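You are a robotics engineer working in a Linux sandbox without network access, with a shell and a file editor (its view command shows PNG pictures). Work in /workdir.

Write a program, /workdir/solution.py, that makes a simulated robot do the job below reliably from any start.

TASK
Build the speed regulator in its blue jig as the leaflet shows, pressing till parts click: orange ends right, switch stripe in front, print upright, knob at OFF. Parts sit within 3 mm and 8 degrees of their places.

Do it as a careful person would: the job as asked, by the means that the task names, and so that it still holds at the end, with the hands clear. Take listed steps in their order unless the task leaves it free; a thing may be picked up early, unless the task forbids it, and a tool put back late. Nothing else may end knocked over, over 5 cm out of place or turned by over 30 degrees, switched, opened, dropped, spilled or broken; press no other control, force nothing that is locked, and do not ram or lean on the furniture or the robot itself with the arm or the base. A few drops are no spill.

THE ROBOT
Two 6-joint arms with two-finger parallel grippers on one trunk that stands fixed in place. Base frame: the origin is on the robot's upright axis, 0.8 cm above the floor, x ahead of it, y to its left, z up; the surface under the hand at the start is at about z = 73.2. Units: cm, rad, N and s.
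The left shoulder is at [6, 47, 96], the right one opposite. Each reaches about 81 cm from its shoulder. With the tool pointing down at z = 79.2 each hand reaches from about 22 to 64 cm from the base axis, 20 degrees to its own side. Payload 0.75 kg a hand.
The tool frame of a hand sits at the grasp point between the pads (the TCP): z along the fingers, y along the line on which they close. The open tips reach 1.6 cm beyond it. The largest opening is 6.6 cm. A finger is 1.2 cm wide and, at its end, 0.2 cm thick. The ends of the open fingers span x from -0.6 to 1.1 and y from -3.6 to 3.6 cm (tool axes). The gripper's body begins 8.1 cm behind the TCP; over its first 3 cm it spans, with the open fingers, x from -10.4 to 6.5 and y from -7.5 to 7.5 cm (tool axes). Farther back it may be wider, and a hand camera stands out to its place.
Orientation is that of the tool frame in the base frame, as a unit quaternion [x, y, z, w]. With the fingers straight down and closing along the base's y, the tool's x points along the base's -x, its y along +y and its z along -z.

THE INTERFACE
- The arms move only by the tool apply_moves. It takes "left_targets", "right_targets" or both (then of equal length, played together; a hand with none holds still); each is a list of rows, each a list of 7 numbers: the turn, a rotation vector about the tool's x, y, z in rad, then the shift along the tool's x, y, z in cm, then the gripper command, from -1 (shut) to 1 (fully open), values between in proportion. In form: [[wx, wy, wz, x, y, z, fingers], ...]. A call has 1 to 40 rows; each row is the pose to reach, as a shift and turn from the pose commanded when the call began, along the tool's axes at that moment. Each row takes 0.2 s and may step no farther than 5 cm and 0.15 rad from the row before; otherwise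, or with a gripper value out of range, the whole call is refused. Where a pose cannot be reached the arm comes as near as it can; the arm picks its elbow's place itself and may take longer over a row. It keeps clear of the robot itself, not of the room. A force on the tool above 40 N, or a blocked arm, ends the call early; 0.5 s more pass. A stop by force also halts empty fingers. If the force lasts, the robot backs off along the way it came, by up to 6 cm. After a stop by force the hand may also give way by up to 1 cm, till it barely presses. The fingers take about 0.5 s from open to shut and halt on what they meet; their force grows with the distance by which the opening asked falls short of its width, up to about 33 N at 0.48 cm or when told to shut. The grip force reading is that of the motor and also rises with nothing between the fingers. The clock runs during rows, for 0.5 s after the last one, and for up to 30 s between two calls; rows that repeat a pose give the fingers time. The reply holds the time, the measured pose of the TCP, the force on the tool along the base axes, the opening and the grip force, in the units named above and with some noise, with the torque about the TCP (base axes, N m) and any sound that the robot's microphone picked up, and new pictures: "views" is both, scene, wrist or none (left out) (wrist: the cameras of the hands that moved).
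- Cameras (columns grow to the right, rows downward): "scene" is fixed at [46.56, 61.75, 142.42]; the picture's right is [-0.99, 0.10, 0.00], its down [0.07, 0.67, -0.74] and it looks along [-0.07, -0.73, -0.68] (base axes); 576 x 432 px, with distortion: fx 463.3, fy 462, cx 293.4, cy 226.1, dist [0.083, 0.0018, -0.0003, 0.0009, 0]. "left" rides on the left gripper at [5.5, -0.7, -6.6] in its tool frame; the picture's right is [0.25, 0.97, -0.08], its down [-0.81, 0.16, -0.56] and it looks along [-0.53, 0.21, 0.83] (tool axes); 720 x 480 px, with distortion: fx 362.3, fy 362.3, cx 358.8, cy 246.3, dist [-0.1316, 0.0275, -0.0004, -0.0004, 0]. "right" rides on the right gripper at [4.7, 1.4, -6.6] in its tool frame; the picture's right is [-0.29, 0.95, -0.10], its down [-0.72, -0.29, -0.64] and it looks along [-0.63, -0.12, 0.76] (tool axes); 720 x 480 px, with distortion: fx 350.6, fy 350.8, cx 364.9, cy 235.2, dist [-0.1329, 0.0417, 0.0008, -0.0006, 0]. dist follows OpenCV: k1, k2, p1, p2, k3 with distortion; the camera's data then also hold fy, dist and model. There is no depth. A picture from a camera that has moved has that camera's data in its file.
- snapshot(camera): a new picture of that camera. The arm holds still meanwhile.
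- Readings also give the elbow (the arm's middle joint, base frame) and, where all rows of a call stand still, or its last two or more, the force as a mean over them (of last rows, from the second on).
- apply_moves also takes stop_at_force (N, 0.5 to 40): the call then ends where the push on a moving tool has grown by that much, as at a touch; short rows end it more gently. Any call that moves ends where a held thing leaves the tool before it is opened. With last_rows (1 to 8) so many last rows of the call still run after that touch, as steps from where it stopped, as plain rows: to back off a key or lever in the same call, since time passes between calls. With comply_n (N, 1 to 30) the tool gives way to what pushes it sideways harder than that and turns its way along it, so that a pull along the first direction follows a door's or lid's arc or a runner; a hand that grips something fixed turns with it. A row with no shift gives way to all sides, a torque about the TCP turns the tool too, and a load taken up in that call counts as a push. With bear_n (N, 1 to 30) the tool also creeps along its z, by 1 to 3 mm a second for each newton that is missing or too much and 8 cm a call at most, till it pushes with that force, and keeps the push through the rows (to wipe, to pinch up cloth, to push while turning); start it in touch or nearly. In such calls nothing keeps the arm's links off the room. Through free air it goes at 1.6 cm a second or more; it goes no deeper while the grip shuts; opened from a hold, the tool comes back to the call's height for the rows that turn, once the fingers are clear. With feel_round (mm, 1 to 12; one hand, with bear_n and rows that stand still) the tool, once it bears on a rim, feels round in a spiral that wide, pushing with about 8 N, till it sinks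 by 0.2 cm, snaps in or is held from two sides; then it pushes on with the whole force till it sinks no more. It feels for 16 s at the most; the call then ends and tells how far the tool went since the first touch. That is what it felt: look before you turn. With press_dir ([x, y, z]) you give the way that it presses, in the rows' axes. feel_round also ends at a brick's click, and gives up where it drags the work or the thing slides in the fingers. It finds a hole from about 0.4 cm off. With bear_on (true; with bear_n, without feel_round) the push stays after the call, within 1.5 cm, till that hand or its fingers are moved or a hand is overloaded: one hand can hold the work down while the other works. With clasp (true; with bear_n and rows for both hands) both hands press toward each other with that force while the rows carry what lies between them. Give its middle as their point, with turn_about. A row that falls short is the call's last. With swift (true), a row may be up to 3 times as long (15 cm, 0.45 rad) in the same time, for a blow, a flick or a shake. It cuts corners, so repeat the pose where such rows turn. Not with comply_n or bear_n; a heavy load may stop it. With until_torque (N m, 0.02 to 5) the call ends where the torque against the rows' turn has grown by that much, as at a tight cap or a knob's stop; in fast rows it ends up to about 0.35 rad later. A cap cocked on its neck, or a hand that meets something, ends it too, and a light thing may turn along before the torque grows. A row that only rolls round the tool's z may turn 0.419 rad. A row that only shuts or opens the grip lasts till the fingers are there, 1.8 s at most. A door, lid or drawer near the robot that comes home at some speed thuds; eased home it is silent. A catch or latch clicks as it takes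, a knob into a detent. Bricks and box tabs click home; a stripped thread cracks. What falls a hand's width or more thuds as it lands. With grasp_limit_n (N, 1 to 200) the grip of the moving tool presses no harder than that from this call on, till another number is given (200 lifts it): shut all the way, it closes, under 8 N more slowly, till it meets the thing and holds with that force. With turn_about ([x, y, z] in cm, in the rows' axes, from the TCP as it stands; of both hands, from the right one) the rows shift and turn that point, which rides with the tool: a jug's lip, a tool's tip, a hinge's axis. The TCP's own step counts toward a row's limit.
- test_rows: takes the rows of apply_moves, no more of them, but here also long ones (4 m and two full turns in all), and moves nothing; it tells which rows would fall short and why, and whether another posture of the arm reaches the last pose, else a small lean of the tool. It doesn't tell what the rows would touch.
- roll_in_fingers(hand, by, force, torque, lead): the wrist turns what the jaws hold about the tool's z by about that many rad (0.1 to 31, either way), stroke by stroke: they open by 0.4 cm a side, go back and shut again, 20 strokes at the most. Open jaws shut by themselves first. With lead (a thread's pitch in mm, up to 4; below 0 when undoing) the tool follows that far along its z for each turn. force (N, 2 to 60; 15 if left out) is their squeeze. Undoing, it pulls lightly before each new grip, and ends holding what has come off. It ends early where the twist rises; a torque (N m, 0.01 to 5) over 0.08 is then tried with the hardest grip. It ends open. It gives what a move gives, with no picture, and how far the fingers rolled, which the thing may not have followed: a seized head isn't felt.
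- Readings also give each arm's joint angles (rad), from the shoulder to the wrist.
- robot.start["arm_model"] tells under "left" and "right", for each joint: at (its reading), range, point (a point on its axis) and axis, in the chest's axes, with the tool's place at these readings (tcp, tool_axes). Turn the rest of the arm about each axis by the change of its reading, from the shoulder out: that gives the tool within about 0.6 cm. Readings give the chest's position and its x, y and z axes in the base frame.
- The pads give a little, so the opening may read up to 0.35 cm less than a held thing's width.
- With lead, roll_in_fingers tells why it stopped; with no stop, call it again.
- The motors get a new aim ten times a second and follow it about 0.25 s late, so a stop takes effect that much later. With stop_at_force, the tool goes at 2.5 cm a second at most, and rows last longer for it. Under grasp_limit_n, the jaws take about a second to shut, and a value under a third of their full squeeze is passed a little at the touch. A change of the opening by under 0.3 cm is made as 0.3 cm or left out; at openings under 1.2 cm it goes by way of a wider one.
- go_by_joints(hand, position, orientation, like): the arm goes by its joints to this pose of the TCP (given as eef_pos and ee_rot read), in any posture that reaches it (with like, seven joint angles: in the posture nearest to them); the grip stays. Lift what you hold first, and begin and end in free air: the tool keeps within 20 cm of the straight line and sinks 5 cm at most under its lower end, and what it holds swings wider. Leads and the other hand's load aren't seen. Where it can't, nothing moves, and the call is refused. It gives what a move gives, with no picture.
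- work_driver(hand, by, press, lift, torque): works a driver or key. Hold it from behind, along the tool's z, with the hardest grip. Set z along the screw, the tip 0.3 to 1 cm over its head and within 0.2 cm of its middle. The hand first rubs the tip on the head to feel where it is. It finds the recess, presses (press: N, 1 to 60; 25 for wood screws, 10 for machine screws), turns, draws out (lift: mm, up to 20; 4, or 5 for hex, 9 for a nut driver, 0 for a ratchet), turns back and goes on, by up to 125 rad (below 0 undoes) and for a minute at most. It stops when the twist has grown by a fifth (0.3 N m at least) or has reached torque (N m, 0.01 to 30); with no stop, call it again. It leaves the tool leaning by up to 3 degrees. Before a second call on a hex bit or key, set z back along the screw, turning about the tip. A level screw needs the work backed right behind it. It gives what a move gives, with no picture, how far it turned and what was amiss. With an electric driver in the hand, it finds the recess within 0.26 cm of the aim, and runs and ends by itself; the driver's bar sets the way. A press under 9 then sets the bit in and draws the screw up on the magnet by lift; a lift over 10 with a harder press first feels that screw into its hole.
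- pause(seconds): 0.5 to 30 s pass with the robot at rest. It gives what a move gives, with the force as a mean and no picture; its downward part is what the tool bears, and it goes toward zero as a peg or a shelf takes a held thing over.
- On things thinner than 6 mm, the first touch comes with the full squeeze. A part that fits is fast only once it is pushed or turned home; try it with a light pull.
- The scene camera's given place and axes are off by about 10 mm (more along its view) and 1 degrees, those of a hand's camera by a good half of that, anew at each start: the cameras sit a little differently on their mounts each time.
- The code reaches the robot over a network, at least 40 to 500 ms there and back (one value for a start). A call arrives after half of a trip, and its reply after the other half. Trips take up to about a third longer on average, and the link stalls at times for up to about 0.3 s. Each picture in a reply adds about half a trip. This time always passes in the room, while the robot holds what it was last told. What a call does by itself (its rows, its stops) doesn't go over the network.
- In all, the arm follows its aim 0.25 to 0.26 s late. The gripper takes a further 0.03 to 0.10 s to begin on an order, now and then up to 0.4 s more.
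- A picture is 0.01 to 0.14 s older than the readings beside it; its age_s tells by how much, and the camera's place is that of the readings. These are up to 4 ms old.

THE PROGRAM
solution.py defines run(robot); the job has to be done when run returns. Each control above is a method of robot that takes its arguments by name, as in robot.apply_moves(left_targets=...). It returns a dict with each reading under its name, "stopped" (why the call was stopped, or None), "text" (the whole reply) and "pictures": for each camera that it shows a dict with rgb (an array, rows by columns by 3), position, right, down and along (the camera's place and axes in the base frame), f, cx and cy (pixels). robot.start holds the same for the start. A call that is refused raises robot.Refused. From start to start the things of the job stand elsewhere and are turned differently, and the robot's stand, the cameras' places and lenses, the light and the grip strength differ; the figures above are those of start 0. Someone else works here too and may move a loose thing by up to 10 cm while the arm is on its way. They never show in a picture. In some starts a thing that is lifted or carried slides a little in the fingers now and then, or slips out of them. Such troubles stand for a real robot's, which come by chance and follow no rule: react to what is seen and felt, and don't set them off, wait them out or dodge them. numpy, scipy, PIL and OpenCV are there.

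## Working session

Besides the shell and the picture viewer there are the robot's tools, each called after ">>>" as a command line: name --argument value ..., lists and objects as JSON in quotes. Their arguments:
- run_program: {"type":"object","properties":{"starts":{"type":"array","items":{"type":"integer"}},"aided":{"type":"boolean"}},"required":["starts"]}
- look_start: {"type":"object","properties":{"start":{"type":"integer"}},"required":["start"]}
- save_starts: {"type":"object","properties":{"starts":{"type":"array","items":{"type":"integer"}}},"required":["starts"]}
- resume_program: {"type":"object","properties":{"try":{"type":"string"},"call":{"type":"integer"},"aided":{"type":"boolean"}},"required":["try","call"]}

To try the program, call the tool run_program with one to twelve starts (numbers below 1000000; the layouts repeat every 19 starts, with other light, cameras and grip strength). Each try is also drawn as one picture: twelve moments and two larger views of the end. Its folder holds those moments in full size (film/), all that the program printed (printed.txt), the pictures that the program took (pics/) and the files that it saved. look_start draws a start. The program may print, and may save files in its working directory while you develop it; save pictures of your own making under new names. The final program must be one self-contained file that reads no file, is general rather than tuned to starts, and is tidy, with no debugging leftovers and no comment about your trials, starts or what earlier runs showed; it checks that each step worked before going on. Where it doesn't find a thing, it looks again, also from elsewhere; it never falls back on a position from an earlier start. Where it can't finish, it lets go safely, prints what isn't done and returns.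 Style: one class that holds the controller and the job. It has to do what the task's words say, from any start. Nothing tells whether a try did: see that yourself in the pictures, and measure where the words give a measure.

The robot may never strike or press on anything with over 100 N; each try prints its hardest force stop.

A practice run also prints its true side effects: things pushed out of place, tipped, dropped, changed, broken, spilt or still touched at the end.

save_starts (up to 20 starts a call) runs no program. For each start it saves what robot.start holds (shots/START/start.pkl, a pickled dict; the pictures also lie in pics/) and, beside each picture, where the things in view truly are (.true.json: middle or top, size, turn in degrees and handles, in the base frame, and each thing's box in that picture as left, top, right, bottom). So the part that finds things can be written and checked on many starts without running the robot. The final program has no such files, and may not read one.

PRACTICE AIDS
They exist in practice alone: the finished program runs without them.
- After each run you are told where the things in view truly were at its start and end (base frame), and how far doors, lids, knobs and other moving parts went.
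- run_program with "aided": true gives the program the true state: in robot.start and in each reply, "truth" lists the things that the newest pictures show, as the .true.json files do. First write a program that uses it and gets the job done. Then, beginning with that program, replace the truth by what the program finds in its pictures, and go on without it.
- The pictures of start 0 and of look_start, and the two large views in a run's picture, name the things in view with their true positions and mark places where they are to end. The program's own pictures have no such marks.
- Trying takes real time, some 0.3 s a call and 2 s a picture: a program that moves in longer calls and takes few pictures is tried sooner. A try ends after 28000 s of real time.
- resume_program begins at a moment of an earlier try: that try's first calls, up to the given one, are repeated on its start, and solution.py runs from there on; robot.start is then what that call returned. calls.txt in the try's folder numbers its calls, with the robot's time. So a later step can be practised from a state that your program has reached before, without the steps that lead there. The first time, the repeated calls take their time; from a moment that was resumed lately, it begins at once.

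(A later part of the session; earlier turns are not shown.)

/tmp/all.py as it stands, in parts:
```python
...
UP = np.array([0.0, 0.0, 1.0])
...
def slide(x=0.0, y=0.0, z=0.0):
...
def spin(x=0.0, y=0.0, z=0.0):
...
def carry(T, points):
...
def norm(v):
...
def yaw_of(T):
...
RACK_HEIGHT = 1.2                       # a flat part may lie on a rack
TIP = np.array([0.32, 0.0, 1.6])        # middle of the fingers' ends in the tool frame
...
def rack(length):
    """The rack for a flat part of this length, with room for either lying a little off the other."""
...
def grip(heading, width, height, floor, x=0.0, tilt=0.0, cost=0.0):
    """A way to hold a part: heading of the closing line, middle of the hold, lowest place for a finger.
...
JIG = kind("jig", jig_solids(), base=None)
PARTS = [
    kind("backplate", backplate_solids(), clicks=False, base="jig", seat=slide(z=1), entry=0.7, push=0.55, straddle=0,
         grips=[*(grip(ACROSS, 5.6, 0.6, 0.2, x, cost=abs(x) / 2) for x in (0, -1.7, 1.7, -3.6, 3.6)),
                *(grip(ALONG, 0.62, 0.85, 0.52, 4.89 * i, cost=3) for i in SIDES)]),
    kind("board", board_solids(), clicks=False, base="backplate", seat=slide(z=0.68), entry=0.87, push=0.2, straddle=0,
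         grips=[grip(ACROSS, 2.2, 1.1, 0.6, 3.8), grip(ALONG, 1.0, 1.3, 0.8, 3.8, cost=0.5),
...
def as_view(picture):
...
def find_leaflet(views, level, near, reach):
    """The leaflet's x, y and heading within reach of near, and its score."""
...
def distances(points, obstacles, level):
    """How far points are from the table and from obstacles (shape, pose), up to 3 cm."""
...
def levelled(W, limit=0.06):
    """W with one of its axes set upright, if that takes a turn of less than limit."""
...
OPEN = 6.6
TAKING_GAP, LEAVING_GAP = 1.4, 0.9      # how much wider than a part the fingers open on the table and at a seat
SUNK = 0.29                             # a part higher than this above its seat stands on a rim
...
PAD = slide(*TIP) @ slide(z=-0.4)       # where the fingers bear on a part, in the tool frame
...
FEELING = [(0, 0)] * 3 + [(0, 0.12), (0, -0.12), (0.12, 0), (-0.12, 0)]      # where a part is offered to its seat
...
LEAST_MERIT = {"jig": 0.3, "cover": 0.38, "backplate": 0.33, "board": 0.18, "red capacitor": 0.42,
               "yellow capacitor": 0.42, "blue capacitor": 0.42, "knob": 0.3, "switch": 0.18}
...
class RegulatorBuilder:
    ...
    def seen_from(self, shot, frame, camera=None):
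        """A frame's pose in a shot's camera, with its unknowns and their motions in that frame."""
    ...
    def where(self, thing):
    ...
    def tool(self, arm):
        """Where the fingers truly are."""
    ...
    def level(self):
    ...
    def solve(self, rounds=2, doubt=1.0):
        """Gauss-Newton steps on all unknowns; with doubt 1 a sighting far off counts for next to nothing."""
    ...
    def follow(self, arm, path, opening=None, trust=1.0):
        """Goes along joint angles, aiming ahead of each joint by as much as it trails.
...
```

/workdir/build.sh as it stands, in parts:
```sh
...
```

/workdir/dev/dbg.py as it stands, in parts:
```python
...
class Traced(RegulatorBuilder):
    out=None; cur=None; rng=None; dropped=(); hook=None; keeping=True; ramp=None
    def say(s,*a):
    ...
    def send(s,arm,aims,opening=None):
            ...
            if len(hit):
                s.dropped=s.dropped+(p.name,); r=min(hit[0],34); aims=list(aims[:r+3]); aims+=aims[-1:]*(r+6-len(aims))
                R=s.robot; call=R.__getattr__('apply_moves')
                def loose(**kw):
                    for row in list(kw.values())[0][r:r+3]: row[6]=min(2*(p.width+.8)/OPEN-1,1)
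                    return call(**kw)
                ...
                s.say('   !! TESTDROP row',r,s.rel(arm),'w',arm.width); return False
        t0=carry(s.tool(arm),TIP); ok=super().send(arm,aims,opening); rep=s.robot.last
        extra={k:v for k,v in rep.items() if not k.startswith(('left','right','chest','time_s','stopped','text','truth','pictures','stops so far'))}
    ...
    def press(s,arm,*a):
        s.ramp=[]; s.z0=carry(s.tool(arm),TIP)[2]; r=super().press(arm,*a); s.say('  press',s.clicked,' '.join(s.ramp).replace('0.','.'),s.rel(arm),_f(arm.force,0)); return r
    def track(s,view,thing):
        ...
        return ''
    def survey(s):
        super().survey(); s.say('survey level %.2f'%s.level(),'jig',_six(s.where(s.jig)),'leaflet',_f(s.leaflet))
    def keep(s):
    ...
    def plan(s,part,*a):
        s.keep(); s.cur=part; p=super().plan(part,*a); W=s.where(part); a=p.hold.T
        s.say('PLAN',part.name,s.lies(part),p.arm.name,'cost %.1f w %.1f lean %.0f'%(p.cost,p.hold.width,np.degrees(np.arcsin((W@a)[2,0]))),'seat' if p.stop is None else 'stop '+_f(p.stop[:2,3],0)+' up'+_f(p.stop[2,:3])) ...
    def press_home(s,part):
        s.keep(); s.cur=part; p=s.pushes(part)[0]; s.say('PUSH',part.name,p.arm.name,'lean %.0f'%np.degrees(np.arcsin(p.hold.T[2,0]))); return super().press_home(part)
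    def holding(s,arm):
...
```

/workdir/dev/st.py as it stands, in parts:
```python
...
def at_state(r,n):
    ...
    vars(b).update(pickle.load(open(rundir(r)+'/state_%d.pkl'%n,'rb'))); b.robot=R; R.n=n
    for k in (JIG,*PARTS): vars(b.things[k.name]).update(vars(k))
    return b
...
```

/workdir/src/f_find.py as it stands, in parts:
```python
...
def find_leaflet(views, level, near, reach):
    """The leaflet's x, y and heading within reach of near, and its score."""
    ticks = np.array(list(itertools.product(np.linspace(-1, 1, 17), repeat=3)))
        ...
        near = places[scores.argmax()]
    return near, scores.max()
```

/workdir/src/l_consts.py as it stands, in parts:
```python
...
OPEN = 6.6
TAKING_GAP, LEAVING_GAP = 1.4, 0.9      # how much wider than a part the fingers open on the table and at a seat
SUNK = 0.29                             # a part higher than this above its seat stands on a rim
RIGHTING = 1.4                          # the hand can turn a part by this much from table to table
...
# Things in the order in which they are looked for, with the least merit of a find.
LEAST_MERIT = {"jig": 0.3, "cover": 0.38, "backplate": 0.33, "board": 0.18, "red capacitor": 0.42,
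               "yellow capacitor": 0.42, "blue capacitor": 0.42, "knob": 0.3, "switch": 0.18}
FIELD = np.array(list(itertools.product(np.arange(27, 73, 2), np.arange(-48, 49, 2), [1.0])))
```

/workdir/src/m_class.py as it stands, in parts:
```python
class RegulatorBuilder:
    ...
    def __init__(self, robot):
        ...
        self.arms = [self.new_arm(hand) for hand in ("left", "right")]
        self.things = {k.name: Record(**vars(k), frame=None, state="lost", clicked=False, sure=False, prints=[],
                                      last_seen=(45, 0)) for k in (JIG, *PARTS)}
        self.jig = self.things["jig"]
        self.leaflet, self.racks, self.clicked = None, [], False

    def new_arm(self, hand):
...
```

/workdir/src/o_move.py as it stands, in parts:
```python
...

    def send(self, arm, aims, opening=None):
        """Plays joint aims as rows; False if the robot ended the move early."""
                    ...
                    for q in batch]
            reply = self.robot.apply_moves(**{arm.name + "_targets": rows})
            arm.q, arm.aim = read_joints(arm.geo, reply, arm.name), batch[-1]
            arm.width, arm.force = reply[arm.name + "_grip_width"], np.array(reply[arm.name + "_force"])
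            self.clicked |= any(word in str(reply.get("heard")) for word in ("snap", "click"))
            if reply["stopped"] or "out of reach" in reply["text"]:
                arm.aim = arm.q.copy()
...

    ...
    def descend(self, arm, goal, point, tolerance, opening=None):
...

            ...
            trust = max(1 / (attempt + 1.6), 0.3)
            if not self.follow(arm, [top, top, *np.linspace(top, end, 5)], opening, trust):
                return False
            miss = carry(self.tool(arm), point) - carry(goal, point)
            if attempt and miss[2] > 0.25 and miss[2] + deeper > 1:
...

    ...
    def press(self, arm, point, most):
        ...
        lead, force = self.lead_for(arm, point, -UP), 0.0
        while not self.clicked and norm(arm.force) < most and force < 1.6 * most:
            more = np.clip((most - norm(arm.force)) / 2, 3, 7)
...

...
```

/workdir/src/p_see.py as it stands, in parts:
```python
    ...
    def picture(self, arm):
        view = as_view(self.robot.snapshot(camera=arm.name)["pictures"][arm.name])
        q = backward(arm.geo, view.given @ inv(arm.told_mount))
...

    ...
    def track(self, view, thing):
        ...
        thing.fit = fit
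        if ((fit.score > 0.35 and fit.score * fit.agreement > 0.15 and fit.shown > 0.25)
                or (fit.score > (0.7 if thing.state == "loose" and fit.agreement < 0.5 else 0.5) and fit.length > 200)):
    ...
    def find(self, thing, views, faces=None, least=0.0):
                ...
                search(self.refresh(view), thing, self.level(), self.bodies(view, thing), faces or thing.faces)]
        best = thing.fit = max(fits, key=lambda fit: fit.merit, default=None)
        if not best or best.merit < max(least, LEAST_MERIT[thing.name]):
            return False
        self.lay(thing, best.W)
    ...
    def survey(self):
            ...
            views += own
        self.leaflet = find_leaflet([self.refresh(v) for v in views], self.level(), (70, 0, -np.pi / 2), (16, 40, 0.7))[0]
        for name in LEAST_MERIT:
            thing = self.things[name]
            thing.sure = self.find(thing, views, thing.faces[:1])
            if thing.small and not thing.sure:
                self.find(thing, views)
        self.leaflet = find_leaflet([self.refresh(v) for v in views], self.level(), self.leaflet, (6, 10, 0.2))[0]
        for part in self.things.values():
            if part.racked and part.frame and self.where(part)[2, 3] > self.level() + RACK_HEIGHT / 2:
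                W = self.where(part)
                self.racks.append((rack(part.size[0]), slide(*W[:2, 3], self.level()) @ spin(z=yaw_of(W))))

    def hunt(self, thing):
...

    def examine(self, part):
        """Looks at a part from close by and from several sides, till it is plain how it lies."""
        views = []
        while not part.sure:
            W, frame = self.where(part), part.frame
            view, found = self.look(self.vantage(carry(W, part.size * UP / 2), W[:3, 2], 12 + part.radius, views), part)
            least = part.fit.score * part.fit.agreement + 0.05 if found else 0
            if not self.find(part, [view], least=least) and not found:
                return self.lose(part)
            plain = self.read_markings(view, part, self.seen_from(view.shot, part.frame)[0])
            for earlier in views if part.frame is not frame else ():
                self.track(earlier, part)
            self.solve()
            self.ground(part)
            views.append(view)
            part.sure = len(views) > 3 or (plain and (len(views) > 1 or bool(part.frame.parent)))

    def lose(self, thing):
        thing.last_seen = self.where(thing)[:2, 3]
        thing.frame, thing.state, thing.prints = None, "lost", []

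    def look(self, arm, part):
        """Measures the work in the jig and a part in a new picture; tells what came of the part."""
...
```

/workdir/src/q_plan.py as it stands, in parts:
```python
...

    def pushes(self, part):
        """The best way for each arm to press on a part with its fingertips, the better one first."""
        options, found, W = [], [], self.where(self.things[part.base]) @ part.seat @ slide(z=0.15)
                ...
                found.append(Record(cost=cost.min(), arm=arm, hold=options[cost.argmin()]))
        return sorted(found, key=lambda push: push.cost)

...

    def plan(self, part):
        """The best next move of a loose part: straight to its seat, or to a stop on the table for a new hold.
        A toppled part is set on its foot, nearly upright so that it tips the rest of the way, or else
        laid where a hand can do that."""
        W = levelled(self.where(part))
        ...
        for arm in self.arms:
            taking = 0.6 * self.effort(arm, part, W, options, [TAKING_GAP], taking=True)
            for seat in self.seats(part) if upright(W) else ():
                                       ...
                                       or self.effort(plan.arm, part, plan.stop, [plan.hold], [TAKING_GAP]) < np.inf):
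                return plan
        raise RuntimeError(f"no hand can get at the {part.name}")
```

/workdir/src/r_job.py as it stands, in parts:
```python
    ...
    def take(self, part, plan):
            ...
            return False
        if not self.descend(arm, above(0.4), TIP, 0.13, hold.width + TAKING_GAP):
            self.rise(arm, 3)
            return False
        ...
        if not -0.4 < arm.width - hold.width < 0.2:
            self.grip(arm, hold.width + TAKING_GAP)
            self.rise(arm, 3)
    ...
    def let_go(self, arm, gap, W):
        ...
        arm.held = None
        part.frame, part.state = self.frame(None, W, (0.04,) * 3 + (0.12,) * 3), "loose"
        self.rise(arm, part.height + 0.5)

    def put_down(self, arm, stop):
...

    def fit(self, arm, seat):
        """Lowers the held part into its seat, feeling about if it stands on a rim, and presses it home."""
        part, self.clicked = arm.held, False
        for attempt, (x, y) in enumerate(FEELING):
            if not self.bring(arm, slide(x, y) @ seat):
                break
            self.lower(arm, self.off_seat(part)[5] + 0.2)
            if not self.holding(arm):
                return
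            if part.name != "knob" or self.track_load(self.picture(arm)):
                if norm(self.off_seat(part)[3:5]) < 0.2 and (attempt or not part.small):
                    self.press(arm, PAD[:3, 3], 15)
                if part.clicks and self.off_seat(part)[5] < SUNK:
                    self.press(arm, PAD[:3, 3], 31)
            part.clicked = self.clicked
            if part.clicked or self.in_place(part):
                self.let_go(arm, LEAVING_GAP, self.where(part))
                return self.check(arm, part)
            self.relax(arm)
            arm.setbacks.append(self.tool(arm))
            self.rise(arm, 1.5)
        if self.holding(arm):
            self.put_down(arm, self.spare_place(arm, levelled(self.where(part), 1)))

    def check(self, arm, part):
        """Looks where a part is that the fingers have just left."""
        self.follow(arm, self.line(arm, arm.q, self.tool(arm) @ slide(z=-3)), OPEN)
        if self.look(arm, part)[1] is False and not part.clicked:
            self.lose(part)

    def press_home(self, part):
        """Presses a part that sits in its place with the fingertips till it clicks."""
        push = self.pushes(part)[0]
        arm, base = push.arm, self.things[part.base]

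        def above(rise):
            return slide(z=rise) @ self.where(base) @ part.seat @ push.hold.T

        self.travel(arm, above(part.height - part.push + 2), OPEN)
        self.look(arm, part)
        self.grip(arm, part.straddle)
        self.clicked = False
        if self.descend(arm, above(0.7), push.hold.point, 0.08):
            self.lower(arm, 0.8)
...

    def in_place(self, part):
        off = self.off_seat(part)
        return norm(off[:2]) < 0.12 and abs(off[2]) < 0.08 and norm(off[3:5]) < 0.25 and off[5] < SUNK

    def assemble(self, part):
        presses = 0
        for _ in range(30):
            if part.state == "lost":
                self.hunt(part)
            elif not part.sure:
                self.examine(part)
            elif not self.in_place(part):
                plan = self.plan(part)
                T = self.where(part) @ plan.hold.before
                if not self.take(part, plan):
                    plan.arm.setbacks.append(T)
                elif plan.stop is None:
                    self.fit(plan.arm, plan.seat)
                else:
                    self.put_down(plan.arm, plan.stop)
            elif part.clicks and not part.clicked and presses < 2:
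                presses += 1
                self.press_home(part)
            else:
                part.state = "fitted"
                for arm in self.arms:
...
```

```bash
cd /workdir/dev && export OMP_NUM_THREADS=1 OPENBLAS_NUM_THREADS=1; python3 - <<'EOF'
from ed import *
sub('l_consts',
'''LEAST_MERIT = {"jig": 0.3, "cover": 0.38, "backplate": 0.33, "board": 0.18, "red capacitor": 0.42,
               "yellow capacitor": 0.42, "blue capacitor": 0.42, "knob": 0.3, "switch": 0.18}''',
'''LEAST_MERIT = {"jig": 0.3, "cover": 0.36, "backplate": 0.33, "board": 0.15, "red capacitor": 0.38,
               "yellow capacitor": 0.38, "blue capacitor": 0.4, "switch": 0.24, "knob": 0.3}''',
"TAKING_GAP, LEAVING_GAP = 1.4, 0.9      # how much wider than a part the fingers open on the table and at a seat\n",
"TAKING_GAP, LEAVING_GAP = 1.4, 0.9      # how much wider than a part the fingers open on the table and at a seat\n"
"TIGHT_GAP = 0.5                         # the same for a part that lies close to something\n")
sub('m_class',
"""        self.things = {k.name: Record(**vars(k), frame=None, state="lost", clicked=False, sure=False, prints=[],
                                      last_seen=(45, 0)) for k in (JIG, *PARTS)}
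        self.jig = self.things["jig"]
        self.leaflet, self.racks, self.clicked = None, [], False
""",
"""        self.things = {k.name: Record(**vars(k), frame=None, state="lost", clicked=False, sure=False, prints=[],
                                      last_seen=(45, 0), false_finds=[]) for k in (JIG, *PARTS)}
        self.jig, *self.parts = self.things.values()
        self.leaflet, self.racks, self.work = None, [], None
""")
sub('o_move',
"""            self.clicked |= any(word in str(reply.get("heard")) for word in ("snap", "click"))
""","",
"reply = self.robot.apply_moves(**{arm.name + \"_targets\": rows})","reply = self.listen(self.robot.apply_moves(**{arm.name + \"_targets\": rows}))",
"    def send(self","""    def listen(self, reply):
        \"\"\"Notes whether the part in work has been heard to click home or to come out again.\"\"\"
        heard = str(reply.get("heard"))
        if self.work and self.work.clicks:
            self.work.clicked = "snap" in heard or "click" in heard or (self.work.clicked and "pop" not in heard)
        return reply

    def send(self""",
"while not self.clicked and","while not self.work.clicked and",
"""            if not self.follow(arm, [top, top, *np.linspace(top, end, 5)], opening, trust):
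                return False
""","""            if not self.follow(arm, [top, top, *np.linspace(top, end, 5)], opening, trust) or self.work.clicked:
                return False
""")
sub('p_see',
"view = as_view(self.robot.snapshot(camera=arm.name)[","view = as_view(self.listen(self.robot.snapshot(camera=arm.name))[",
"fit.score * fit.agreement > 0.15 and","fit.score * fit.agreement > 0.4 * LEAST_MERIT[thing.name] and",
"""        best = thing.fit = max(fits, key=lambda fit: fit.merit, default=None)
        if not best or best.merit < max(least, LEAST_MERIT[thing.name]):
""","""        for fit in fits:
            fit.merit *= 0.75 ** sum(norm(fit.W[:2, 3] - place) < 2.5 for place in thing.false_finds)
            fit.merit *= distances(carry(fit.W, [thing.size * UP / 2]), self.racks, -np.inf)[0] > 0
        best = thing.fit = max(fits, key=lambda fit: fit.merit, default=None)
        if not best or best.merit < max(least, LEAST_MERIT[thing.name]):
""",
"""        for name in LEAST_MERIT:
            thing = self.things[name]
            thing.sure = self.find(thing, views, thing.faces[:1])
            if thing.small and not thing.sure:
                self.find(thing, views)
        self.leaflet = find_leaflet([self.refresh(v) for v in views], self.level(), self.leaflet, (6, 10, 0.2))[0]
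        for part in self.things.values():
            if part.racked and part.frame and self.where(part)[2, 3] > self.level() + RACK_HEIGHT / 2:
                W = self.where(part)
                self.racks.append((rack(part.size[0]), slide(*W[:2, 3], self.level()) @ spin(z=yaw_of(W))))
""","""        for name, least in LEAST_MERIT.items():
            thing = self.things[name]
            thing.sure = self.find(thing, views, thing.faces[:1], least * (1.4 if thing.small else 1))
            if thing.racked and thing.sure and self.where(thing)[2, 3] > self.level() + RACK_HEIGHT / 2:
                W = self.where(thing)
                self.racks.append((rack(thing.size[0]), slide(*W[:2, 3], self.level()) @ spin(z=yaw_of(W))))
        for part in self.parts:
            if part.small and not part.sure:
                self.find(part, views)
        self.leaflet = find_leaflet([self.refresh(v) for v in views], self.level(), self.leaflet, (6, 10, 0.2))
""",
"(16, 40, 0.7))[0]","(16, 40, 0.7))")
sub('f_find',"within reach of near, and its score.","within reach of near.","return near, scores.max()","return near")
redef('p_see','examine','''
    def examine(self, part):
        """Looks at a part from close by and from several sides, till it is plain how it lies or that it isn't there."""
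        views = []
        while not part.sure:
            W, frame = self.where(part), part.frame
            arm = self.vantage(carry(W, part.size * UP / 2), W[:3, 2], 12 + part.radius, views)
            view, found = self.look(arm, part)
            if self.find(part, [view], least=part.fit.score * part.fit.agreement + 0.05 if found else 0) or found:
                plain = self.read_markings(view, part, self.seen_from(view.shot, part.frame)[0])
                for earlier in views if part.frame is not frame else ():
                    self.track(earlier, part)
                self.solve()
                self.ground(part)
                part.sure = len(views) > 2 or (plain and bool(views or part.frame.parent))
            elif found is False or views:
                part.false_finds.append(W[:2, 3])
                part.frame, part.state, part.prints = None, "lost", []
                return
            views.append(view)
''')
redef('p_see','lose','''
    def lose(self, thing):
        thing.last_seen, thing.false_finds = self.where(thing)[:2, 3], []
        thing.frame, thing.state, thing.prints = None, "lost", []
''')
sub('q_plan',
'''    def pushes(self, part):
        """The best way for each arm to press on a part with its fingertips, the better one first."""''',
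'''    def push_for(self, part):
        """The best arm and pose to press on a part with the fingertips, if there is any."""''',
"return sorted(found, key=lambda push: push.cost)","return min(found, key=lambda push: push.cost, default=None)",
"def plan(self, part):","def plan(self, part, gap):",
"laid where a hand can do that.\"\"\"","laid where a hand can do that. There is no plan if the fingers, parted by gap, can't get at it.\"\"\"",
"options, [TAKING_GAP], taking=True)","options, [gap], taking=True)",
"""                return plan
        raise RuntimeError(f"no hand can get at the {part.name}")
""","""                return Record(**vars(plan), gap=gap)
        return None
""")
sub('r_job',
"hold.width + TAKING_GAP):","hold.width + plan.gap):",
"self.grip(arm, hold.width + TAKING_GAP)","self.grip(arm, hold.width + plan.gap)",
"""(0.12,) * 3), "loose"
""","""(0.12,) * 3), "loose"
        part.last_seen, part.false_finds = W[:2, 3], []
""",
"""        push = self.pushes(part)[0]
""","""        push = self.push_for(part)
        if not push:
            return
""",
"        self.clicked = False\n","",
"        part.clicked = self.clicked\n        self.rise","        self.rise")
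redef('r_job','fit','''
    def fit(self, arm, seat):
        """Lowers the held part into its seat, feeling about if it stands on a rim, and presses it home.

        If that fails, the part goes back to the table for a new look and a new hold."""
        part = arm.held
        for attempt, (x, y) in enumerate(FEELING):
            brought = self.bring(arm, slide(x, y) @ seat)
            if brought:
                self.insert(arm, firmly=attempt > 0 or not part.small)
            if not self.holding(arm):
                return
            if part.clicked or (brought and self.in_place(part)):
                self.let_go(arm, LEAVING_GAP, self.where(part))
                self.check(arm, part)
                return
            if not brought:
                break
            self.relax(arm)
            arm.setbacks.append(self.tool(arm))
            self.rise(arm, 1.5)
        else:
            part.sure = False
        self.set_aside(arm)

    def insert(self, arm, firmly):
        """Lowers the held part till it stops, urges it past the rim if told so, and presses it once it has sunk in."""
        part = arm.held
        self.lower(arm, self.off_seat(part)[5] + 0.2)
        if self.holding(arm) and (part.name != "knob" or self.track_load(self.picture(arm))):
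            if firmly and norm(self.off_seat(part)[3:5]) < 0.2:
                self.press(arm, PAD[:3, 3], 15)
            if part.clicks and self.off_seat(part)[5] < SUNK:
                self.press(arm, PAD[:3, 3], 31)

    def set_aside(self, arm):
        if self.holding(arm):
            self.put_down(arm, self.spare_place(arm, levelled(self.where(arm.held), 1)))
''')
redef('r_job','in_place','''
    def in_place(self, part):
        off = self.off_seat(part)
        return part.clicked or (norm(off[:2]) < 0.12 and abs(off[2]) < 0.08 and norm(off[3:5]) < 0.25 and off[5] < SUNK)

    def move_on(self, part):
        """Takes a loose part to its seat, or to a stop on the way there."""
        plan = self.plan(part, TAKING_GAP) or self.plan(part, TIGHT_GAP)
        if not plan:
            raise RuntimeError(f"no hand can get at the {part.name}")
        T = self.where(part) @ plan.hold.before
        if not self.take(part, plan):
            plan.arm.setbacks.append(T)
        elif plan.stop is None:
            self.fit(plan.arm, plan.seat)
        else:
            self.put_down(plan.arm, plan.stop)
''')
redef('r_job','assemble','''
    def assemble(self, part):
        """Does whatever is next for a part till it sits in its place and, if it is one that clicks, has clicked."""
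        self.work, urges = part, [self.press_home, self.press_home, self.move_on, self.press_home] * part.clicks
        for _ in range(30):
            if part.state == "lost":
                self.hunt(part)
            elif not (part.sure or part.clicked):
                self.examine(part)
            elif not self.in_place(part):
                self.move_on(part)
            elif urges and not part.clicked:
                urges.pop(0)(part)
            else:
                part.state = "fitted"
                self.settle()
                for arm in self.arms:
                    arm.setbacks = []
                return
        raise RuntimeError(f"the {part.name} does not go into its place")
''')
redef('r_job','build','''
    def withdraw(self):
        """Puts down whatever is still held and takes both hands clear of the work."""
        for arm, step in itertools.product(self.arms, (self.set_aside, self.park)):
            try:
                step(arm)
            except (Exception, self.robot.Refused) as trouble:
                print(f"The {arm.name} hand could not withdraw as planned: {trouble}")

    def build(self):
        try:
            self.survey()
            if self.jig.state == "lost":
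                self.hunt(self.jig)
            for part in self.parts:
                self.assemble(part)
        except (Exception, self.robot.Refused) as trouble:
            print(f"Cannot go on: {trouble}")
        self.withdraw()
        missing = [f"the {part.name} is not fitted" if part.state != "fitted" else f"the {part.name} did not click"
                   for part in self.parts if part.state != "fitted" or part.clicks != part.clicked]
        print("Not done: " + "; ".join(missing) if missing else "The speed regulator is built.")
''')
sub('dev/dbg',
"s.say('  press',s.clicked,","s.say('  press',s.work.clicked,",
"p=super().plan(part,*a); W=s.where(part); a=p.hold.T\n","p=super().plan(part,*a)\n        if not p: return s.say('NO PLAN',part.name,s.lies(part))\n        W=s.where(part); a=p.hold.T\n",
"p=s.pushes(part)[0]; s.say('PUSH',part.name,p.arm.name,'lean %.0f'%np.degrees(np.arcsin(p.hold.T[2,0])))","p=s.push_for(part); s.say('PUSH',part.name,p and p.arm.name,p and 'lean %.0f'%np.degrees(np.arcsin(p.hold.T[2,0])))",
"    def survey(s):\n        super().survey();","""    def assemble(s,part):
        if part.state=='fitted': return
        try: super().assemble(part)
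        except Exception: _tb.print_exc(file=_sys.stdout); s.say('GIVEUP'); raise
    def survey(s):
        if s.jig.frame: return
        super().survey();""",
"aims+=aims[-1:]*(r+6-len(aims))","aims+=aims[-1:]*(r+8-len(aims))","r=min(hit[0],34)","r=min(hit[0],32)",
"[r:r+3]: row[6]=min(2*(p.width+.8)/OPEN-1,1)","[r:r+5]: row[6]=min(2*(p.width+.8)/OPEN-1,1)",
"        t0=carry(s.tool(arm),TIP); ok=","        if s.robot.n>1100 and not s.ended: s.ended=True; raise RuntimeError('dev limit')\n        t0=carry(s.tool(arm),TIP); ok=",
"ramp=None","ramp=None; ended=False")
EOF
sed -i 's/^    for k in (JIG,\*PARTS): vars(b.things\[k.name\]).update(vars(k))/&; vars(b.things[k.name]).setdefault("false_finds",[])\n    b.jig,*b.parts=b.things.values(); vars(b).setdefault("work",None)/' st.py
(python3 sv.py 023 024 > /tmp/sv1.txt 2>&1 &); timeout 570 python3 sv.py 025; sleep 100;  cat /tmp/sv1.txt
```

```text
_start212 ji  0/64!! co 88/29 ba 76/ 8 bo 49/ 2 re 86/10 ye 81/ 0 bl 86/ 0 sw 53/17 kn 61/ 0
_start213 ji  0/73!! co 85/ 0 ba 81/ 3 bo 42/ 0 re 82/ 9 ye 80/ 0 bl 84/ 0 sw 46/ 8 kn 56/ 0
_start214 ji  0/76!! co 71/14 ba 58/ 0 bo 42/ 0 re 77/ 9 ye 82/ 0 bl 80/ 0 sw 37/ 4 kn 42/13
_start215 ji  0/82!! co 75/ 0 ba 71/ 6 bo 38/ 0 re 81/14 ye 83/ 0 bl 83/ 0 sw 45/ 0 kn 47/ 0
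_start216 ji  0/79!! co 72/ 3 ba 66/ 4 bo 44/ 0 re 79/ 6 ye 84/ 0 bl 74/ 0 sw 43/10 kn 57/15
_start217 ji  0/82!! co 80/ 5 ba 61/ 0 bo 49/ 0 re 80/ 8 ye 81/ 0 bl 72/ 0 sw 55/ 0 kn 52/31
_start218 ji  0/81!! co 76/ 0 ba 75/ 6 bo 39/ 0 re 83/19 ye 83/ 0 bl 86/ 0 sw 61/10 kn 59/ 0
_start219 ji  0/77!! co 70/ 0 ba 75/ 4 bo 42/ 0 re 85/19 ye 85/ 0 bl 85/ 0 sw 51/18 kn 59/ 0
_start220 ji  0/58!! co 91/24 ba 81/ 7 bo 49/ 0 re 79/15 ye 86/ 0 bl 75/ 0 sw 56/12 kn 61/ 0
_start221 ji  0/69!! co 88/ 0 ba 65/ 0 bo 49/ 1 re 85/ 9 ye 84/ 0 bl 75/ 0 sw 51/12 kn 54/13
_start222 ji  0/81!! co 77/ 0 ba 64/ 0 bo 59/ 0 re 84/ 8 ye 83/ 0 bl 81/ 0 sw 41/ 8 kn 55/11
_start223 ji  0/77!! co 83/ 0 ba 61/ 0 bo 42/ 7 re 84/16 ye 82/29 bl 82/ 0 sw 55/ 9 kn 72/23
3_start13 ji  0/71!! co 79/ 0 ba 65/ 0 bo 53/ 0 re 81/ 8 ye 82/ 0 bl 82/ 0 sw 44/ 7 kn 60/ 0
3_start18 ji  0/72!! co 88/ 0 ba 57/ 0 bo 48/ 2 re 78/ 7 ye 80/ 7 bl 70/ 0 sw 36/11 kn 51/28
23_start4 ji  0/80!! co 87/ 0 ba 73/ 6 bo 46/ 0 re 83/12 ye 81/ 0 bl 82/ 0 sw 60/ 7 kn 59/ 0
23_start6 ji  0/77!! co 75/ 0 ba 79/19 bo 44/ 2 re 76/18 ye 88/ 0 bl 85/ 0 sw 54/28 kn 59/16
_start200 ji  0/61!! co 89/ 0 ba 76/ 8 bo 38/ 4 re 82/15 ye 84/ 0 bl 73/ 0 sw 55/18 kn 62/ 0
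_start201 ji  0/79!! co 83/ 9 ba 72/ 9 bo 46/ 0 re 82/10 ye 84/ 0 bl 82/ 0 sw 46/ 0 kn 54/ 0
_start202 ji  0/82!! co 79/ 0 ba 64/ 0 bo 51/ 0 re 88/ 7 ye 85/ 0 bl 79/ 0 sw 53/ 9 kn 76/11
_start203 ji  0/80!! co 76/ 0 ba 59/ 0 bo 49/ 0 re 85/ 9 ye 85/ 0 bl 83/ 0 sw 52/ 9 kn 56/28
_start204 ji  0/77!! co 83/ 0 ba 67/ 5 bo 45/ 1 re 79/14 ye 80/ 0 bl 77/ 0 sw 60/ 7 kn 59/25
_start205 ji  0/72!! co 75/27 ba 74/ 9 bo 40/ 3 re 81/12 ye 88/ 0 bl 78/ 0 sw 51/ 4 kn 62/ 0
_start206 ji  0/80!! co 76/ 4 ba 81/ 2 bo 42/ 1 re 81/ 9 ye 84/17 bl 81/ 0 sw 51/ 2 kn 55/ 0
_start207 ji  0/82!! co 62/ 0 ba 67/ 0 bo 49/ 0 re 82/ 6 ye 83/ 0 bl 82/24 sw 48/ 5 kn 69/13
_start208 ji  0/76!! co 83/ 0 ba 73/ 0 bo 35/ 3 re 83/15 ye 83/ 0 bl 80/ 0 sw 50/25 kn 76/23
_start209 ji  0/74!! co 76/11 ba 71/ 0 bo 49/ 0 re 82/14 ye 86/ 0 bl 80/ 0 sw 53/13 kn 62/18
_start210 ji  0/66!! co 86/26 ba 75/ 6 bo 46/ 7 re 83/13 ye 87/ 0 bl 80/ 0 sw 71/ 9 kn 58/ 0
```

```bash
cd /workdir && ./build.sh rec dbg drops && df -h /workdir | tail -1 && du -sh runs
```

```text
2008 solution.py
/dev/vda        252G   11G   71G  13% /
9.0G	runs
```

>>> run_program --starts '[224,225,226,227,228,229,230,231,232,233,234,235]' --aided true

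```text
start 224: the program ran to its end; ended at 835 s after 411 calls; force stops 1, the hardest at 40 N; side effects: none; picture: runs/026_start224/film.png
truly, at the start (base frame, cm): regulator backplate middle [55.3, -30.1, 75.4], turned 98.0 degrees; circuit board middle [63.1, 13.1, 76.7], turned -101.0 degrees; yellow capacitor middle [31.4, -4.8, 75.4], turned -120.0 degrees; red capacitor middle [38.4, -18.9, 75.5], turned -109.0 degrees; blue capacitor middle [48.0, -30.9, 75.6], turned 78.0 degrees; rotary switch middle [37.8, -31.4, 76.6], turned -121.0 degrees; regulator cover middle [41.0, 5.4, 75.8], turned 90.0 degrees; regulator knob middle [38.6, -24.9, 75.5], turned -120.0 degrees
truly, at the end (base frame, cm): regulator backplate middle [52.5, -5.2, 76.4], turned -101.0 degrees; regulator cover middle [52.5, -5.2, 77.9], turned -101.0 degrees; regulator knob middle [52.6, -5.2, 80.2], turned -102.0 degrees
The speed regulator is built.
real 866 cpu 120 clicks 6

start 225: the program ran to its end; ended at 605 s after 308 calls; force stops 0; side effects: none; picture: runs/026_start225/film.png
truly, at the start (base frame, cm): regulator backplate middle [50.1, -27.0, 75.4], turned -101.0 degrees; circuit board middle [63.4, 11.9, 76.5], turned -111.0 degrees; yellow capacitor middle [43.7, -8.3, 75.4], turned -95.0 degrees; red capacitor middle [44.5, -35.3, 75.5], turned 81.0 degrees; blue capacitor middle [57.2, -29.6, 75.6], turned -94.0 degrees; rotary switch middle [33.8, -36.7, 76.6], turned -138.0 degrees; regulator cover middle [47.3, 8.6, 75.8], turned -136.0 degrees; regulator knob middle [37.5, -10.5, 75.5], turned -82.0 degrees
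truly, at the end (base frame, cm): regulator backplate middle [52.1, -7.2, 76.4], turned -104.0 degrees; circuit board middle [52.1, -7.2, 77.2], turned -104.0 degrees; regulator cover middle [52.1, -7.2, 77.9], turned -104.0 degrees; regulator knob middle [52.1, -7.2, 80.2], turned -102.0 degrees
The speed regulator is built.
real 685 cpu 83 clicks 6

start 226: the program ran to its end; ended at 661 s after 331 calls; force stops 0; side effects: none; picture: runs/026_start226/film.png
truly, at the start (base frame, cm): regulator backplate middle [57.8, 29.4, 75.5], turned 82.0 degrees; circuit board middle [64.4, -5.6, 74.4], turned 68.0 degrees; yellow capacitor middle [44.2, -7.3, 74.2], turned -123.0 degrees; red capacitor middle [60.3, -14.2, 74.3], turned 75.0 degrees; blue capacitor middle [59.2, -24.6, 74.4], turned 97.0 degrees; rotary switch middle [41.2, -21.2, 75.5], turned -65.0 degrees; regulator cover middle [38.1, 25.2, 74.7], turned -72.0 degrees; regulator knob middle [36.6, 1.5, 74.3], turned -77.0 degrees
truly, at the end (base frame, cm): regulator backplate middle [53.9, 8.4, 75.3], turned -85.0 degrees; rotary switch middle [53.9, 8.4, 77.4], turned -85.0 degrees; regulator cover middle [53.9, 8.4, 76.8], turned -85.0 degrees; regulator knob middle [77.1, 17.0, 74.8], turned 40.0 degrees
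Traceback (most recent call last):
  File "solution.py", line 1974, in assemble
    try: super().assemble(part)
         ~~~~~~~~~~~~~~~~^^^^^^
  File "solution.py", line 1852, in assemble
    self.move_on(part)
    ~~~~~~~~~~~~^^^^^^
  File "solution.py", line 1834, in move_on
    raise RuntimeError(f"no hand can get at the {part.name}")
RuntimeError: no hand can get at the knob
Cannot go on: no hand can get at the knob
Not done: the knob is not fitted
real 681 cpu 74 clicks 5

start 227: the program ran to its end; ended at 1053 s after 433 calls; force stops 0; side effects: none; picture: runs/026_start227/film.png
truly, at the start (base frame, cm): regulator backplate middle [58.3, 27.1, 75.4], turned 102.0 degrees; circuit board middle [63.2, -14.0, 74.3], turned -104.0 degrees; yellow capacitor middle [36.4, -1.2, 74.2], turned 116.0 degrees; red capacitor middle [44.9, -9.1, 74.3], turned 94.0 degrees; blue capacitor middle [51.5, -22.7, 74.4], turned -80.0 degrees; rotary switch middle [45.5, -25.1, 75.4], turned -102.0 degrees; regulator cover middle [41.1, 15.2, 74.6], turned 72.0 degrees; regulator knob middle [59.1, -25.0, 74.3], turned -113.0 degrees
truly, at the end (base frame, cm): regulator backplate middle [52.6, 6.5, 75.2], turned -90.0 degrees; regulator cover middle [52.6, 6.5, 76.7], turned -90.0 degrees; regulator knob middle [52.7, 6.4, 79.0], turned -91.0 degrees
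The speed regulator is built.
real 952 cpu 89 clicks 6

start 228: the program ran to its end; ended at 770 s after 405 calls; force stops 0; side effects: none; picture: runs/026_start228/film.png
truly, at the start (base frame, cm): regulator backplate middle [60.2, 21.3, 75.2], turned 80.0 degrees; circuit board middle [56.5, -15.7, 74.1], turned -116.0 degrees; yellow capacitor middle [34.0, -6.1, 74.0], turned -88.0 degrees; red capacitor middle [38.5, -13.0, 74.1], turned 60.0 degrees; blue capacitor middle [46.4, -32.3, 74.2], turned -65.0 degrees; rotary switch middle [37.7, -20.7, 75.2], turned -95.0 degrees; regulator cover middle [40.8, 21.1, 74.4], turned 73.0 degrees; regulator knob middle [48.1, -9.9, 74.1], turned -79.0 degrees
truly, at the end (base frame, cm): regulator backplate middle [52.0, 3.1, 75.0], turned -94.0 degrees; rotary switch middle [52.1, 3.1, 77.1], turned -94.0 degrees; regulator cover middle [52.0, 3.1, 76.5], turned -94.0 degrees; regulator knob middle [52.1, 3.1, 78.8], turned -95.0 degrees
The speed regulator is built.
real 774 cpu 79 clicks 6

start 229: the program ran to its end; ended at 266 s after 100 calls; force stops 0; side effects: none; picture: runs/026_start229/film.png
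truly, at the start (base frame, cm): regulator backplate middle [41.4, 36.6, 75.4], turned -94.0 degrees; circuit board middle [53.1, 34.5, 76.7], turned -86.0 degrees; yellow capacitor middle [46.0, -1.6, 75.3], turned -95.0 degrees; red capacitor middle [60.1, -13.2, 75.4], turned 111.0 degrees; blue capacitor middle [44.4, -7.1, 75.5], turned 98.0 degrees; rotary switch middle [56.4, -16.6, 76.6], turned -32.0 degrees; regulator cover middle [55.2, -4.0, 75.8], turned -92.0 degrees; regulator knob middle [37.7, -4.3, 75.4], turned -75.0 degrees
truly, at the end (base frame, cm): regulator backplate middle [51.3, 13.0, 76.4], turned -80.0 degrees; circuit board middle [51.3, 12.9, 77.2], turned -80.0 degrees; yellow capacitor middle [49.6, 14.6, 77.2], turned -170.0 degrees; red capacitor middle [60.1, -13.2, 75.4], turned 111.0 degrees; blue capacitor middle [44.4, -7.1, 75.5], turned 98.0 degrees; rotary switch middle [56.4, -16.6, 76.6], turned -32.0 degrees; regulator cover middle [55.2, -4.0, 75.8], turned -92.0 degrees; regulator knob middle [37.7, -4.3, 75.4], turned -75.0 degrees
Traceback (most recent call last):
  File "solution.py", line 1974, in assemble
    try: super().assemble(part)
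         ~~~~~~~~~~~~~~~~^^^^^^
  File "solution.py", line 1852, in assemble
    self.move_on(part)
    ~~~~~~~~~~~~^^^^^^
  File "solution.py", line 1832, in move_on
    plan = self.plan(part, TAKING_GAP) or self.plan(part, TIGHT_GAP)
           ~~~~~~~~~^^^^^^^^^^^^^^^^^^
  File "solution.py", line 1983, in plan
    s.keep(); s.cur=part; p=super().plan(part,*a)
                            ~~~~~~~~~~~~^^^^^^^^^
  File "solution.py", line 1625, in plan
    taking = 0.6 * self.effort(arm, part, W, options, [gap], taking=True)
                   ~~~~~~~~~~~^^^^^^^^^^^^^^^^^^^^^^^^^^^^^^^^^^^^^^^^^^^
  File "solution.py", line 1541, in effort
    poses = W @ np.array([hold.before if taking else hold.T for hold in options])
            ~~^~~~~~~~~~~~~~~~~~~~~~~~~~~~~~~~~~~~~~~~~~~~~~~~~~~~~~~~~~~~~~~~~~~
ValueError: matmul: Input operand 1 has a mismatch in its core dimension 0, with gufunc signature (n?,k),(k,m?)->(n?,m?) (size 0 is different from 4)
Cannot go on: matmul: Input operand 1 has a mismatch in its core dimension 0, with gufunc signature (n?,k),(k,m?)->(n?,m?) (size 0 is different from 4)
Not done: the yellow capacitor is not fitted; the red capacitor is not fitted; the blue capacitor is not fitted; the switch is not fitted; the cover is not fitted; the knob is not fitted
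real 329 cpu 47 clicks 0

start 230: the program ran to its end; ended at 1105 s after 615 calls; force stops 3, the hardest at 49 N; side effects: none; picture: runs/026_start230/film.png
truly, at the start (base frame, cm): regulator backplate middle [52.5, 37.6, 75.0], turned 93.0 degrees; circuit board middle [58.8, -1.4, 73.9], turned -72.0 degrees; yellow capacitor middle [37.2, 3.6, 73.8], turned 73.0 degrees; red capacitor middle [42.5, 10.0, 73.9], turned 119.0 degrees; blue capacitor middle [57.3, -11.1, 74.0], turned -65.0 degrees; rotary switch middle [52.9, -15.5, 75.0], turned -104.0 degrees; regulator cover middle [36.4, 28.5, 74.2], turned 60.0 degrees; regulator knob middle [65.0, -18.2, 73.9], turned -88.0 degrees
truly, at the end (base frame, cm): regulator backplate middle [51.8, 16.3, 74.8], turned -76.0 degrees; circuit board middle [32.9, 17.3, 73.9], turned 30.0 degrees; yellow capacitor middle [29.7, 15.5, 74.0], turned -149.0 degrees; red capacitor middle [30.9, 16.2, 74.1], turned -150.0 degrees; blue capacitor middle [34.8, 18.4, 74.2], turned -151.0 degrees; rotary switch middle [32.9, 17.3, 75.2], turned 31.0 degrees; regulator cover middle [51.8, 16.3, 76.3], turned -76.0 degrees; regulator knob middle [51.7, 16.2, 78.4], turned -75.0 degrees
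Not done: the knob did not click
real 1093 cpu 111 clicks 5

start 231: the program ran to its end; ended at 803 s after 420 calls; force stops 0; side effects: none; picture: runs/026_start231/film.png
truly, at the start (base frame, cm): regulator backplate middle [33.9, 15.1, 74.8], turned -67.0 degrees; circuit board middle [58.1, 29.3, 75.9], turned -99.0 degrees; yellow capacitor middle [36.9, -9.1, 74.8], turned 116.0 degrees; red capacitor middle [42.6, -10.1, 74.9], turned 90.0 degrees; blue capacitor middle [43.5, 0.4, 75.0], turned -61.0 degrees; rotary switch middle [37.9, -14.0, 76.0], turned -57.0 degrees; regulator cover middle [57.5, -10.5, 75.2], turned -87.0 degrees; regulator knob middle [67.9, -18.8, 74.9], turned -72.0 degrees
truly, at the end (base frame, cm): regulator backplate middle [52.0, 10.5, 75.8], turned -85.0 degrees; regulator cover middle [52.0, 10.5, 77.3], turned -85.0 degrees; regulator knob middle [52.0, 10.5, 79.6], turned -85.0 degrees
The speed regulator is built.
real 841 cpu 84 clicks 6

start 232: the program ran to its end; ended at 1450 s after 738 calls; force stops 0; side effects: none; picture: runs/026_start232/film.png
truly, at the start (base frame, cm): regulator backplate middle [39.7, 19.0, 74.0], turned -60.0 degrees; circuit board middle [60.2, 22.8, 75.3], turned -91.0 degrees; yellow capacitor middle [48.3, -8.5, 73.9], turned -125.0 degrees; red capacitor middle [65.8, -16.6, 74.0], turned 84.0 degrees; blue capacitor middle [32.6, -11.8, 74.1], turned -120.0 degrees; rotary switch middle [51.6, -26.7, 75.2], turned -100.0 degrees; regulator cover middle [55.4, -12.5, 74.4], turned -96.0 degrees; regulator knob middle [40.6, -11.4, 74.0], turned -65.0 degrees
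truly, at the end (base frame, cm): regulator backplate middle [52.7, 3.0, 75.0], turned -91.0 degrees; yellow capacitor middle [52.7, 6.7, 75.8], turned 89.0 degrees; blue capacitor middle [32.1, 27.6, 74.1], turned 150.0 degrees; regulator cover middle [55.4, -12.5, 74.4], turned -96.0 degrees; regulator knob middle [40.6, -11.4, 74.0], turned -65.0 degrees
Traceback (most recent call last):
  File "solution.py", line 1974, in assemble
    try: super().assemble(part)
         ~~~~~~~~~~~~~~~~^^^^^^
  File "solution.py", line 1861, in assemble
    raise RuntimeError(f"the {part.name} does not go into its place")
RuntimeError: the blue capacitor does not go into its place
Cannot go on: the blue capacitor does not go into its place
Not done: the blue capacitor is not fitted; the switch is not fitted; the cover is not fitted; the knob is not fitted
real 1257 cpu 141 clicks 2

start 233: the program ran to its end; ended at 714 s after 392 calls; force stops 0; side effects: none; picture: runs/026_start233/film.png
truly, at the start (base frame, cm): regulator backplate middle [53.4, 35.2, 75.5], turned 108.0 degrees; circuit board middle [44.7, 37.7, 74.4], turned 102.0 degrees; yellow capacitor middle [37.7, 7.0, 74.3], turned -100.0 degrees; red capacitor middle [57.3, -12.2, 74.4], turned 102.0 degrees; blue capacitor middle [35.1, -4.4, 74.5], turned -83.0 degrees; rotary switch middle [47.8, -18.0, 75.5], turned -70.0 degrees; regulator cover middle [53.5, -2.4, 74.7], turned -76.0 degrees; regulator knob middle [43.7, 6.2, 74.4], turned -87.0 degrees; regulator leaflet middle [74.8, 20.8, 86.8], turned -92.0 degrees
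truly, at the end (base frame, cm): regulator backplate middle [49.5, 13.4, 75.3], turned -79.0 degrees; regulator cover middle [49.5, 13.4, 76.8], turned -79.0 degrees; regulator knob middle [49.5, 13.4, 79.1], turned -78.0 degrees
The speed regulator is built.
real 736 cpu 74 clicks 6

start 234: the program ran to its end; ended at 1402 s after 635 calls; force stops 0; side effects: none; picture: runs/026_start234/film.png
truly, at the start (base frame, cm): regulator backplate middle [41.3, 25.7, 75.2], turned -63.0 degrees; circuit board middle [60.7, 21.1, 76.5], turned -100.0 degrees; yellow capacitor middle [40.0, -10.9, 75.1], turned 58.0 degrees; red capacitor middle [43.1, -15.9, 75.2], turned 122.0 degrees; blue capacitor middle [35.9, -9.5, 75.3], turned -119.0 degrees; rotary switch middle [43.2, -28.0, 76.4], turned -69.0 degrees; regulator cover middle [54.0, -15.3, 75.6], turned -74.0 degrees; regulator knob middle [66.8, -30.7, 75.2], turned -97.0 degrees
truly, at the end (base frame, cm): regulator backplate middle [52.4, 2.6, 76.2], turned -93.0 degrees; circuit board middle [52.5, 2.6, 77.0], turned -93.0 degrees; yellow capacitor middle [52.7, 6.3, 77.0], turned -93.0 degrees; red capacitor middle [52.6, 4.9, 77.1], turned 86.0 degrees; blue capacitor middle [52.4, 0.4, 77.2], turned 86.0 degrees; rotary switch middle [52.5, 2.6, 78.3], turned -93.0 degrees; regulator cover middle [52.4, 2.6, 77.7], turned -93.0 degrees
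The speed regulator is built.
real 1266 cpu 132 clicks 6

start 235: the program ran to its end; ended at 1101 s after 586 calls; force stops 4, the hardest at 47 N; side effects: none; picture: runs/026_start235/film.png
truly, at the start (base frame, cm): regulator backplate middle [64.0, 11.6, 76.8], turned -90.0 degrees; circuit board middle [47.9, 10.5, 75.8], turned -74.0 degrees; yellow capacitor middle [37.9, -22.9, 75.7], turned 60.0 degrees; red capacitor middle [48.8, -36.6, 75.8], turned -136.0 degrees; blue capacitor middle [51.9, -18.0, 75.9], turned -68.0 degrees; rotary switch middle [34.8, -34.9, 76.9], turned -83.0 degrees; regulator cover middle [62.4, -25.5, 76.1], turned -113.0 degrees; regulator knob middle [42.9, -22.4, 75.8], turned -111.0 degrees
truly, at the end (base frame, cm): regulator backplate middle [51.6, -8.6, 76.7], turned -104.0 degrees; circuit board middle [33.1, -14.9, 75.8], turned -88.0 degrees; yellow capacitor middle [33.0, -11.2, 75.9], turned -88.0 degrees; red capacitor middle [33.1, -12.6, 76.0], turned 93.0 degrees; blue capacitor middle [33.2, -17.1, 76.1], turned -88.0 degrees; rotary switch middle [33.1, -14.9, 77.2], turned -87.0 degrees; regulator cover middle [51.6, -8.6, 78.3], turned -104.0 degrees; regulator knob middle [51.6, -8.5, 80.3], turned -100.0 degrees
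Not done: the knob did not click
real 1145 cpu 125 clicks 5
```

```bash
cd /workdir && for s in 230 235; do echo == $s; awk '/PLAN switch/{p=1} /PLAN cover/{p=0} p' runs/026_start$s/trace.txt | grep -v '\.track' | tail -34 | cut -c1-150; done
```

```text
== 230
335   track switch True 0.65 0.69 1.00 [1.0 .1 1.1][-.07 .06 .16]
335  find switch False 0.47 
335   marks True [] turned
335  EXAMINED at[31.07 -4.78 2.00] up[.00 -.00 1.00] z[-.00 -.00] yaw 120 TRUE[30.8 -4.8 2.0] yaw 120.0 tilt 0
335 PLAN switch at[31.07 -4.78 2.00] up[.00 -.00 1.00] z[-.00 -.00] yaw 120 left cost 1.8 w 2.0 lean 0 seat
338   track switch True 0.76 0.78 1.00 [-.2 -.2 -.3][-.02 -.07 -.01]
340   track switch True 0.74 0.78 1.00 [.1 .1 -.1][-.02 -.00 .05]
341   descend x1  [.07 .09 -.25]
342     nudge tipz 0.19 [-.09 .18 -.57] F [-4 7 1] w 3.38
343     grip tipz 0.16  F [-4 7 1] w 1.87
344   load 0.60 [-.2 .6 -.1][.04 -.01 -.01] -> [-.1 .3 -.0][.04 -.01 -.01] 
347   load [.0 .0 .7]
350   descend x3  [-.03 .01 .07]
351   load [.0 .0 .7]
352     nudge [-.2 .2 -.1][-.08 -.08 .31] [-.06 .05 -.52] F [-1 2 1] w 1.87
353     nudge [-.1 .2 -.1][-.04 -.03 .11] [.05 -.03 -.20] F [-3 1 4] w 1.87
354     nudge [.0 .1 -.1][-.01 .02 .09] [.05 -.02 -.02] F [-4 3 8] w 1.87
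362   press False 13/-.01 19/-.03 24/-.03 27/-.04 28/-.04 30/-.04 31/-.05 33/-.05 [.3 -.3 -.0][.10 .12 .04] [-0 1 33]
364     grip [.4 -.2 -.2][.11 .18 .12]  F [1 -2 0] w 2.88
367   track board True 0.53 0.45 0.63 [-.2 .1 .1][.14 .05 .02]
367   track switch True 0.79 0.62 1.00 [2.7 .1 .4][.14 .04 .36]
367  CHECK switch None False [2.6 -.1 .3][.08 .11 .10]
367 PUSH switch left lean -0
369   track board True 0.60 0.40 0.62 [.3 -.3 -.1][.13 .06 -.01]
369   track switch True 0.70 0.67 1.00 [-1.3 .1 1.7][.03 -.03 .03]
370     grip tip[.14 .20 6.12]  F [-4 3 0] w 1.31
375   descend x5  [-.08 .03 -.12]
376     nudge tip[-.12 -.03 1.71] [.03 .08 -.51] F [0 1 1] w 1.31
377     nudge tip[-.10 -.01 1.64] [.02 -.02 -.07] F [-4 4 6] w 1.31
380    !! None {'heard': 'snap'} w 1.31
380   press True 14/-.04 18/-.06 22/-.16 tip[-.06 .07 1.48] [-3 2 22]
384   track board True 0.62 0.39 0.63 [.3 -.4 .2][.15 .08 .01]
384   track switch True 0.71 0.65 1.00 [-1.2 .8 .6][.04 -.03 .02]
384  CHECK switch None True [1.7 .1 1.4][.07 .09 .08]
== 235
309 PLAN switch at[34.40 -34.84 2.00] up[.00 -.00 1.00] z[.00 .00] yaw -83 right cost 2.0 w 2.0 lean 4 seat
311   track switch True 0.74 0.73 1.00 [-.3 .1 -.4][.03 -.02 .01]
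313   track switch True 0.67 0.70 1.00 [-.0 .0 .5][.02 .02 .02]
315   descend x2  [.04 -.06 .15]
316     nudge tipz 0.53 [-.05 -.02 -.65] F [1 1 1] w 3.36
317     grip tipz 0.52  F [-1 -1 3] w 1.88
318   load 0.57 [-.3 -.8 .0][.01 -.01 .03] -> [-.1 -.4 .0][.02 -.01 .01] 
321   load [.0 .0 .9]
326   descend x5  [-.06 -.03 -.06]
327   load [.0 .0 .9]
328     nudge [.2 .2 .0][-.01 -.00 .41] [.06 .03 -.28] F [2 1 2] w 1.88
329     nudge [.3 .3 -.0][-.07 .02 .13] [.04 .05 -.28] F [2 2 5] w 1.88
332    !! None {'heard': 'snap'} w 1.88
332   press True 15/-.03 17/-.04 26/-.16 [.3 .5 .1][-.07 .02 -.03] [7 5 24]
334     grip [.4 .6 .4][-.00 -.05 -.17]  F [5 4 -1] w 2.88
337   track switch True 0.64 0.66 0.99 [-.8 -.2 -.2][-.00 -.01 .20]
337  CHECK switch None True [-.3 .3 .1][-.03 -.02 .01]
```

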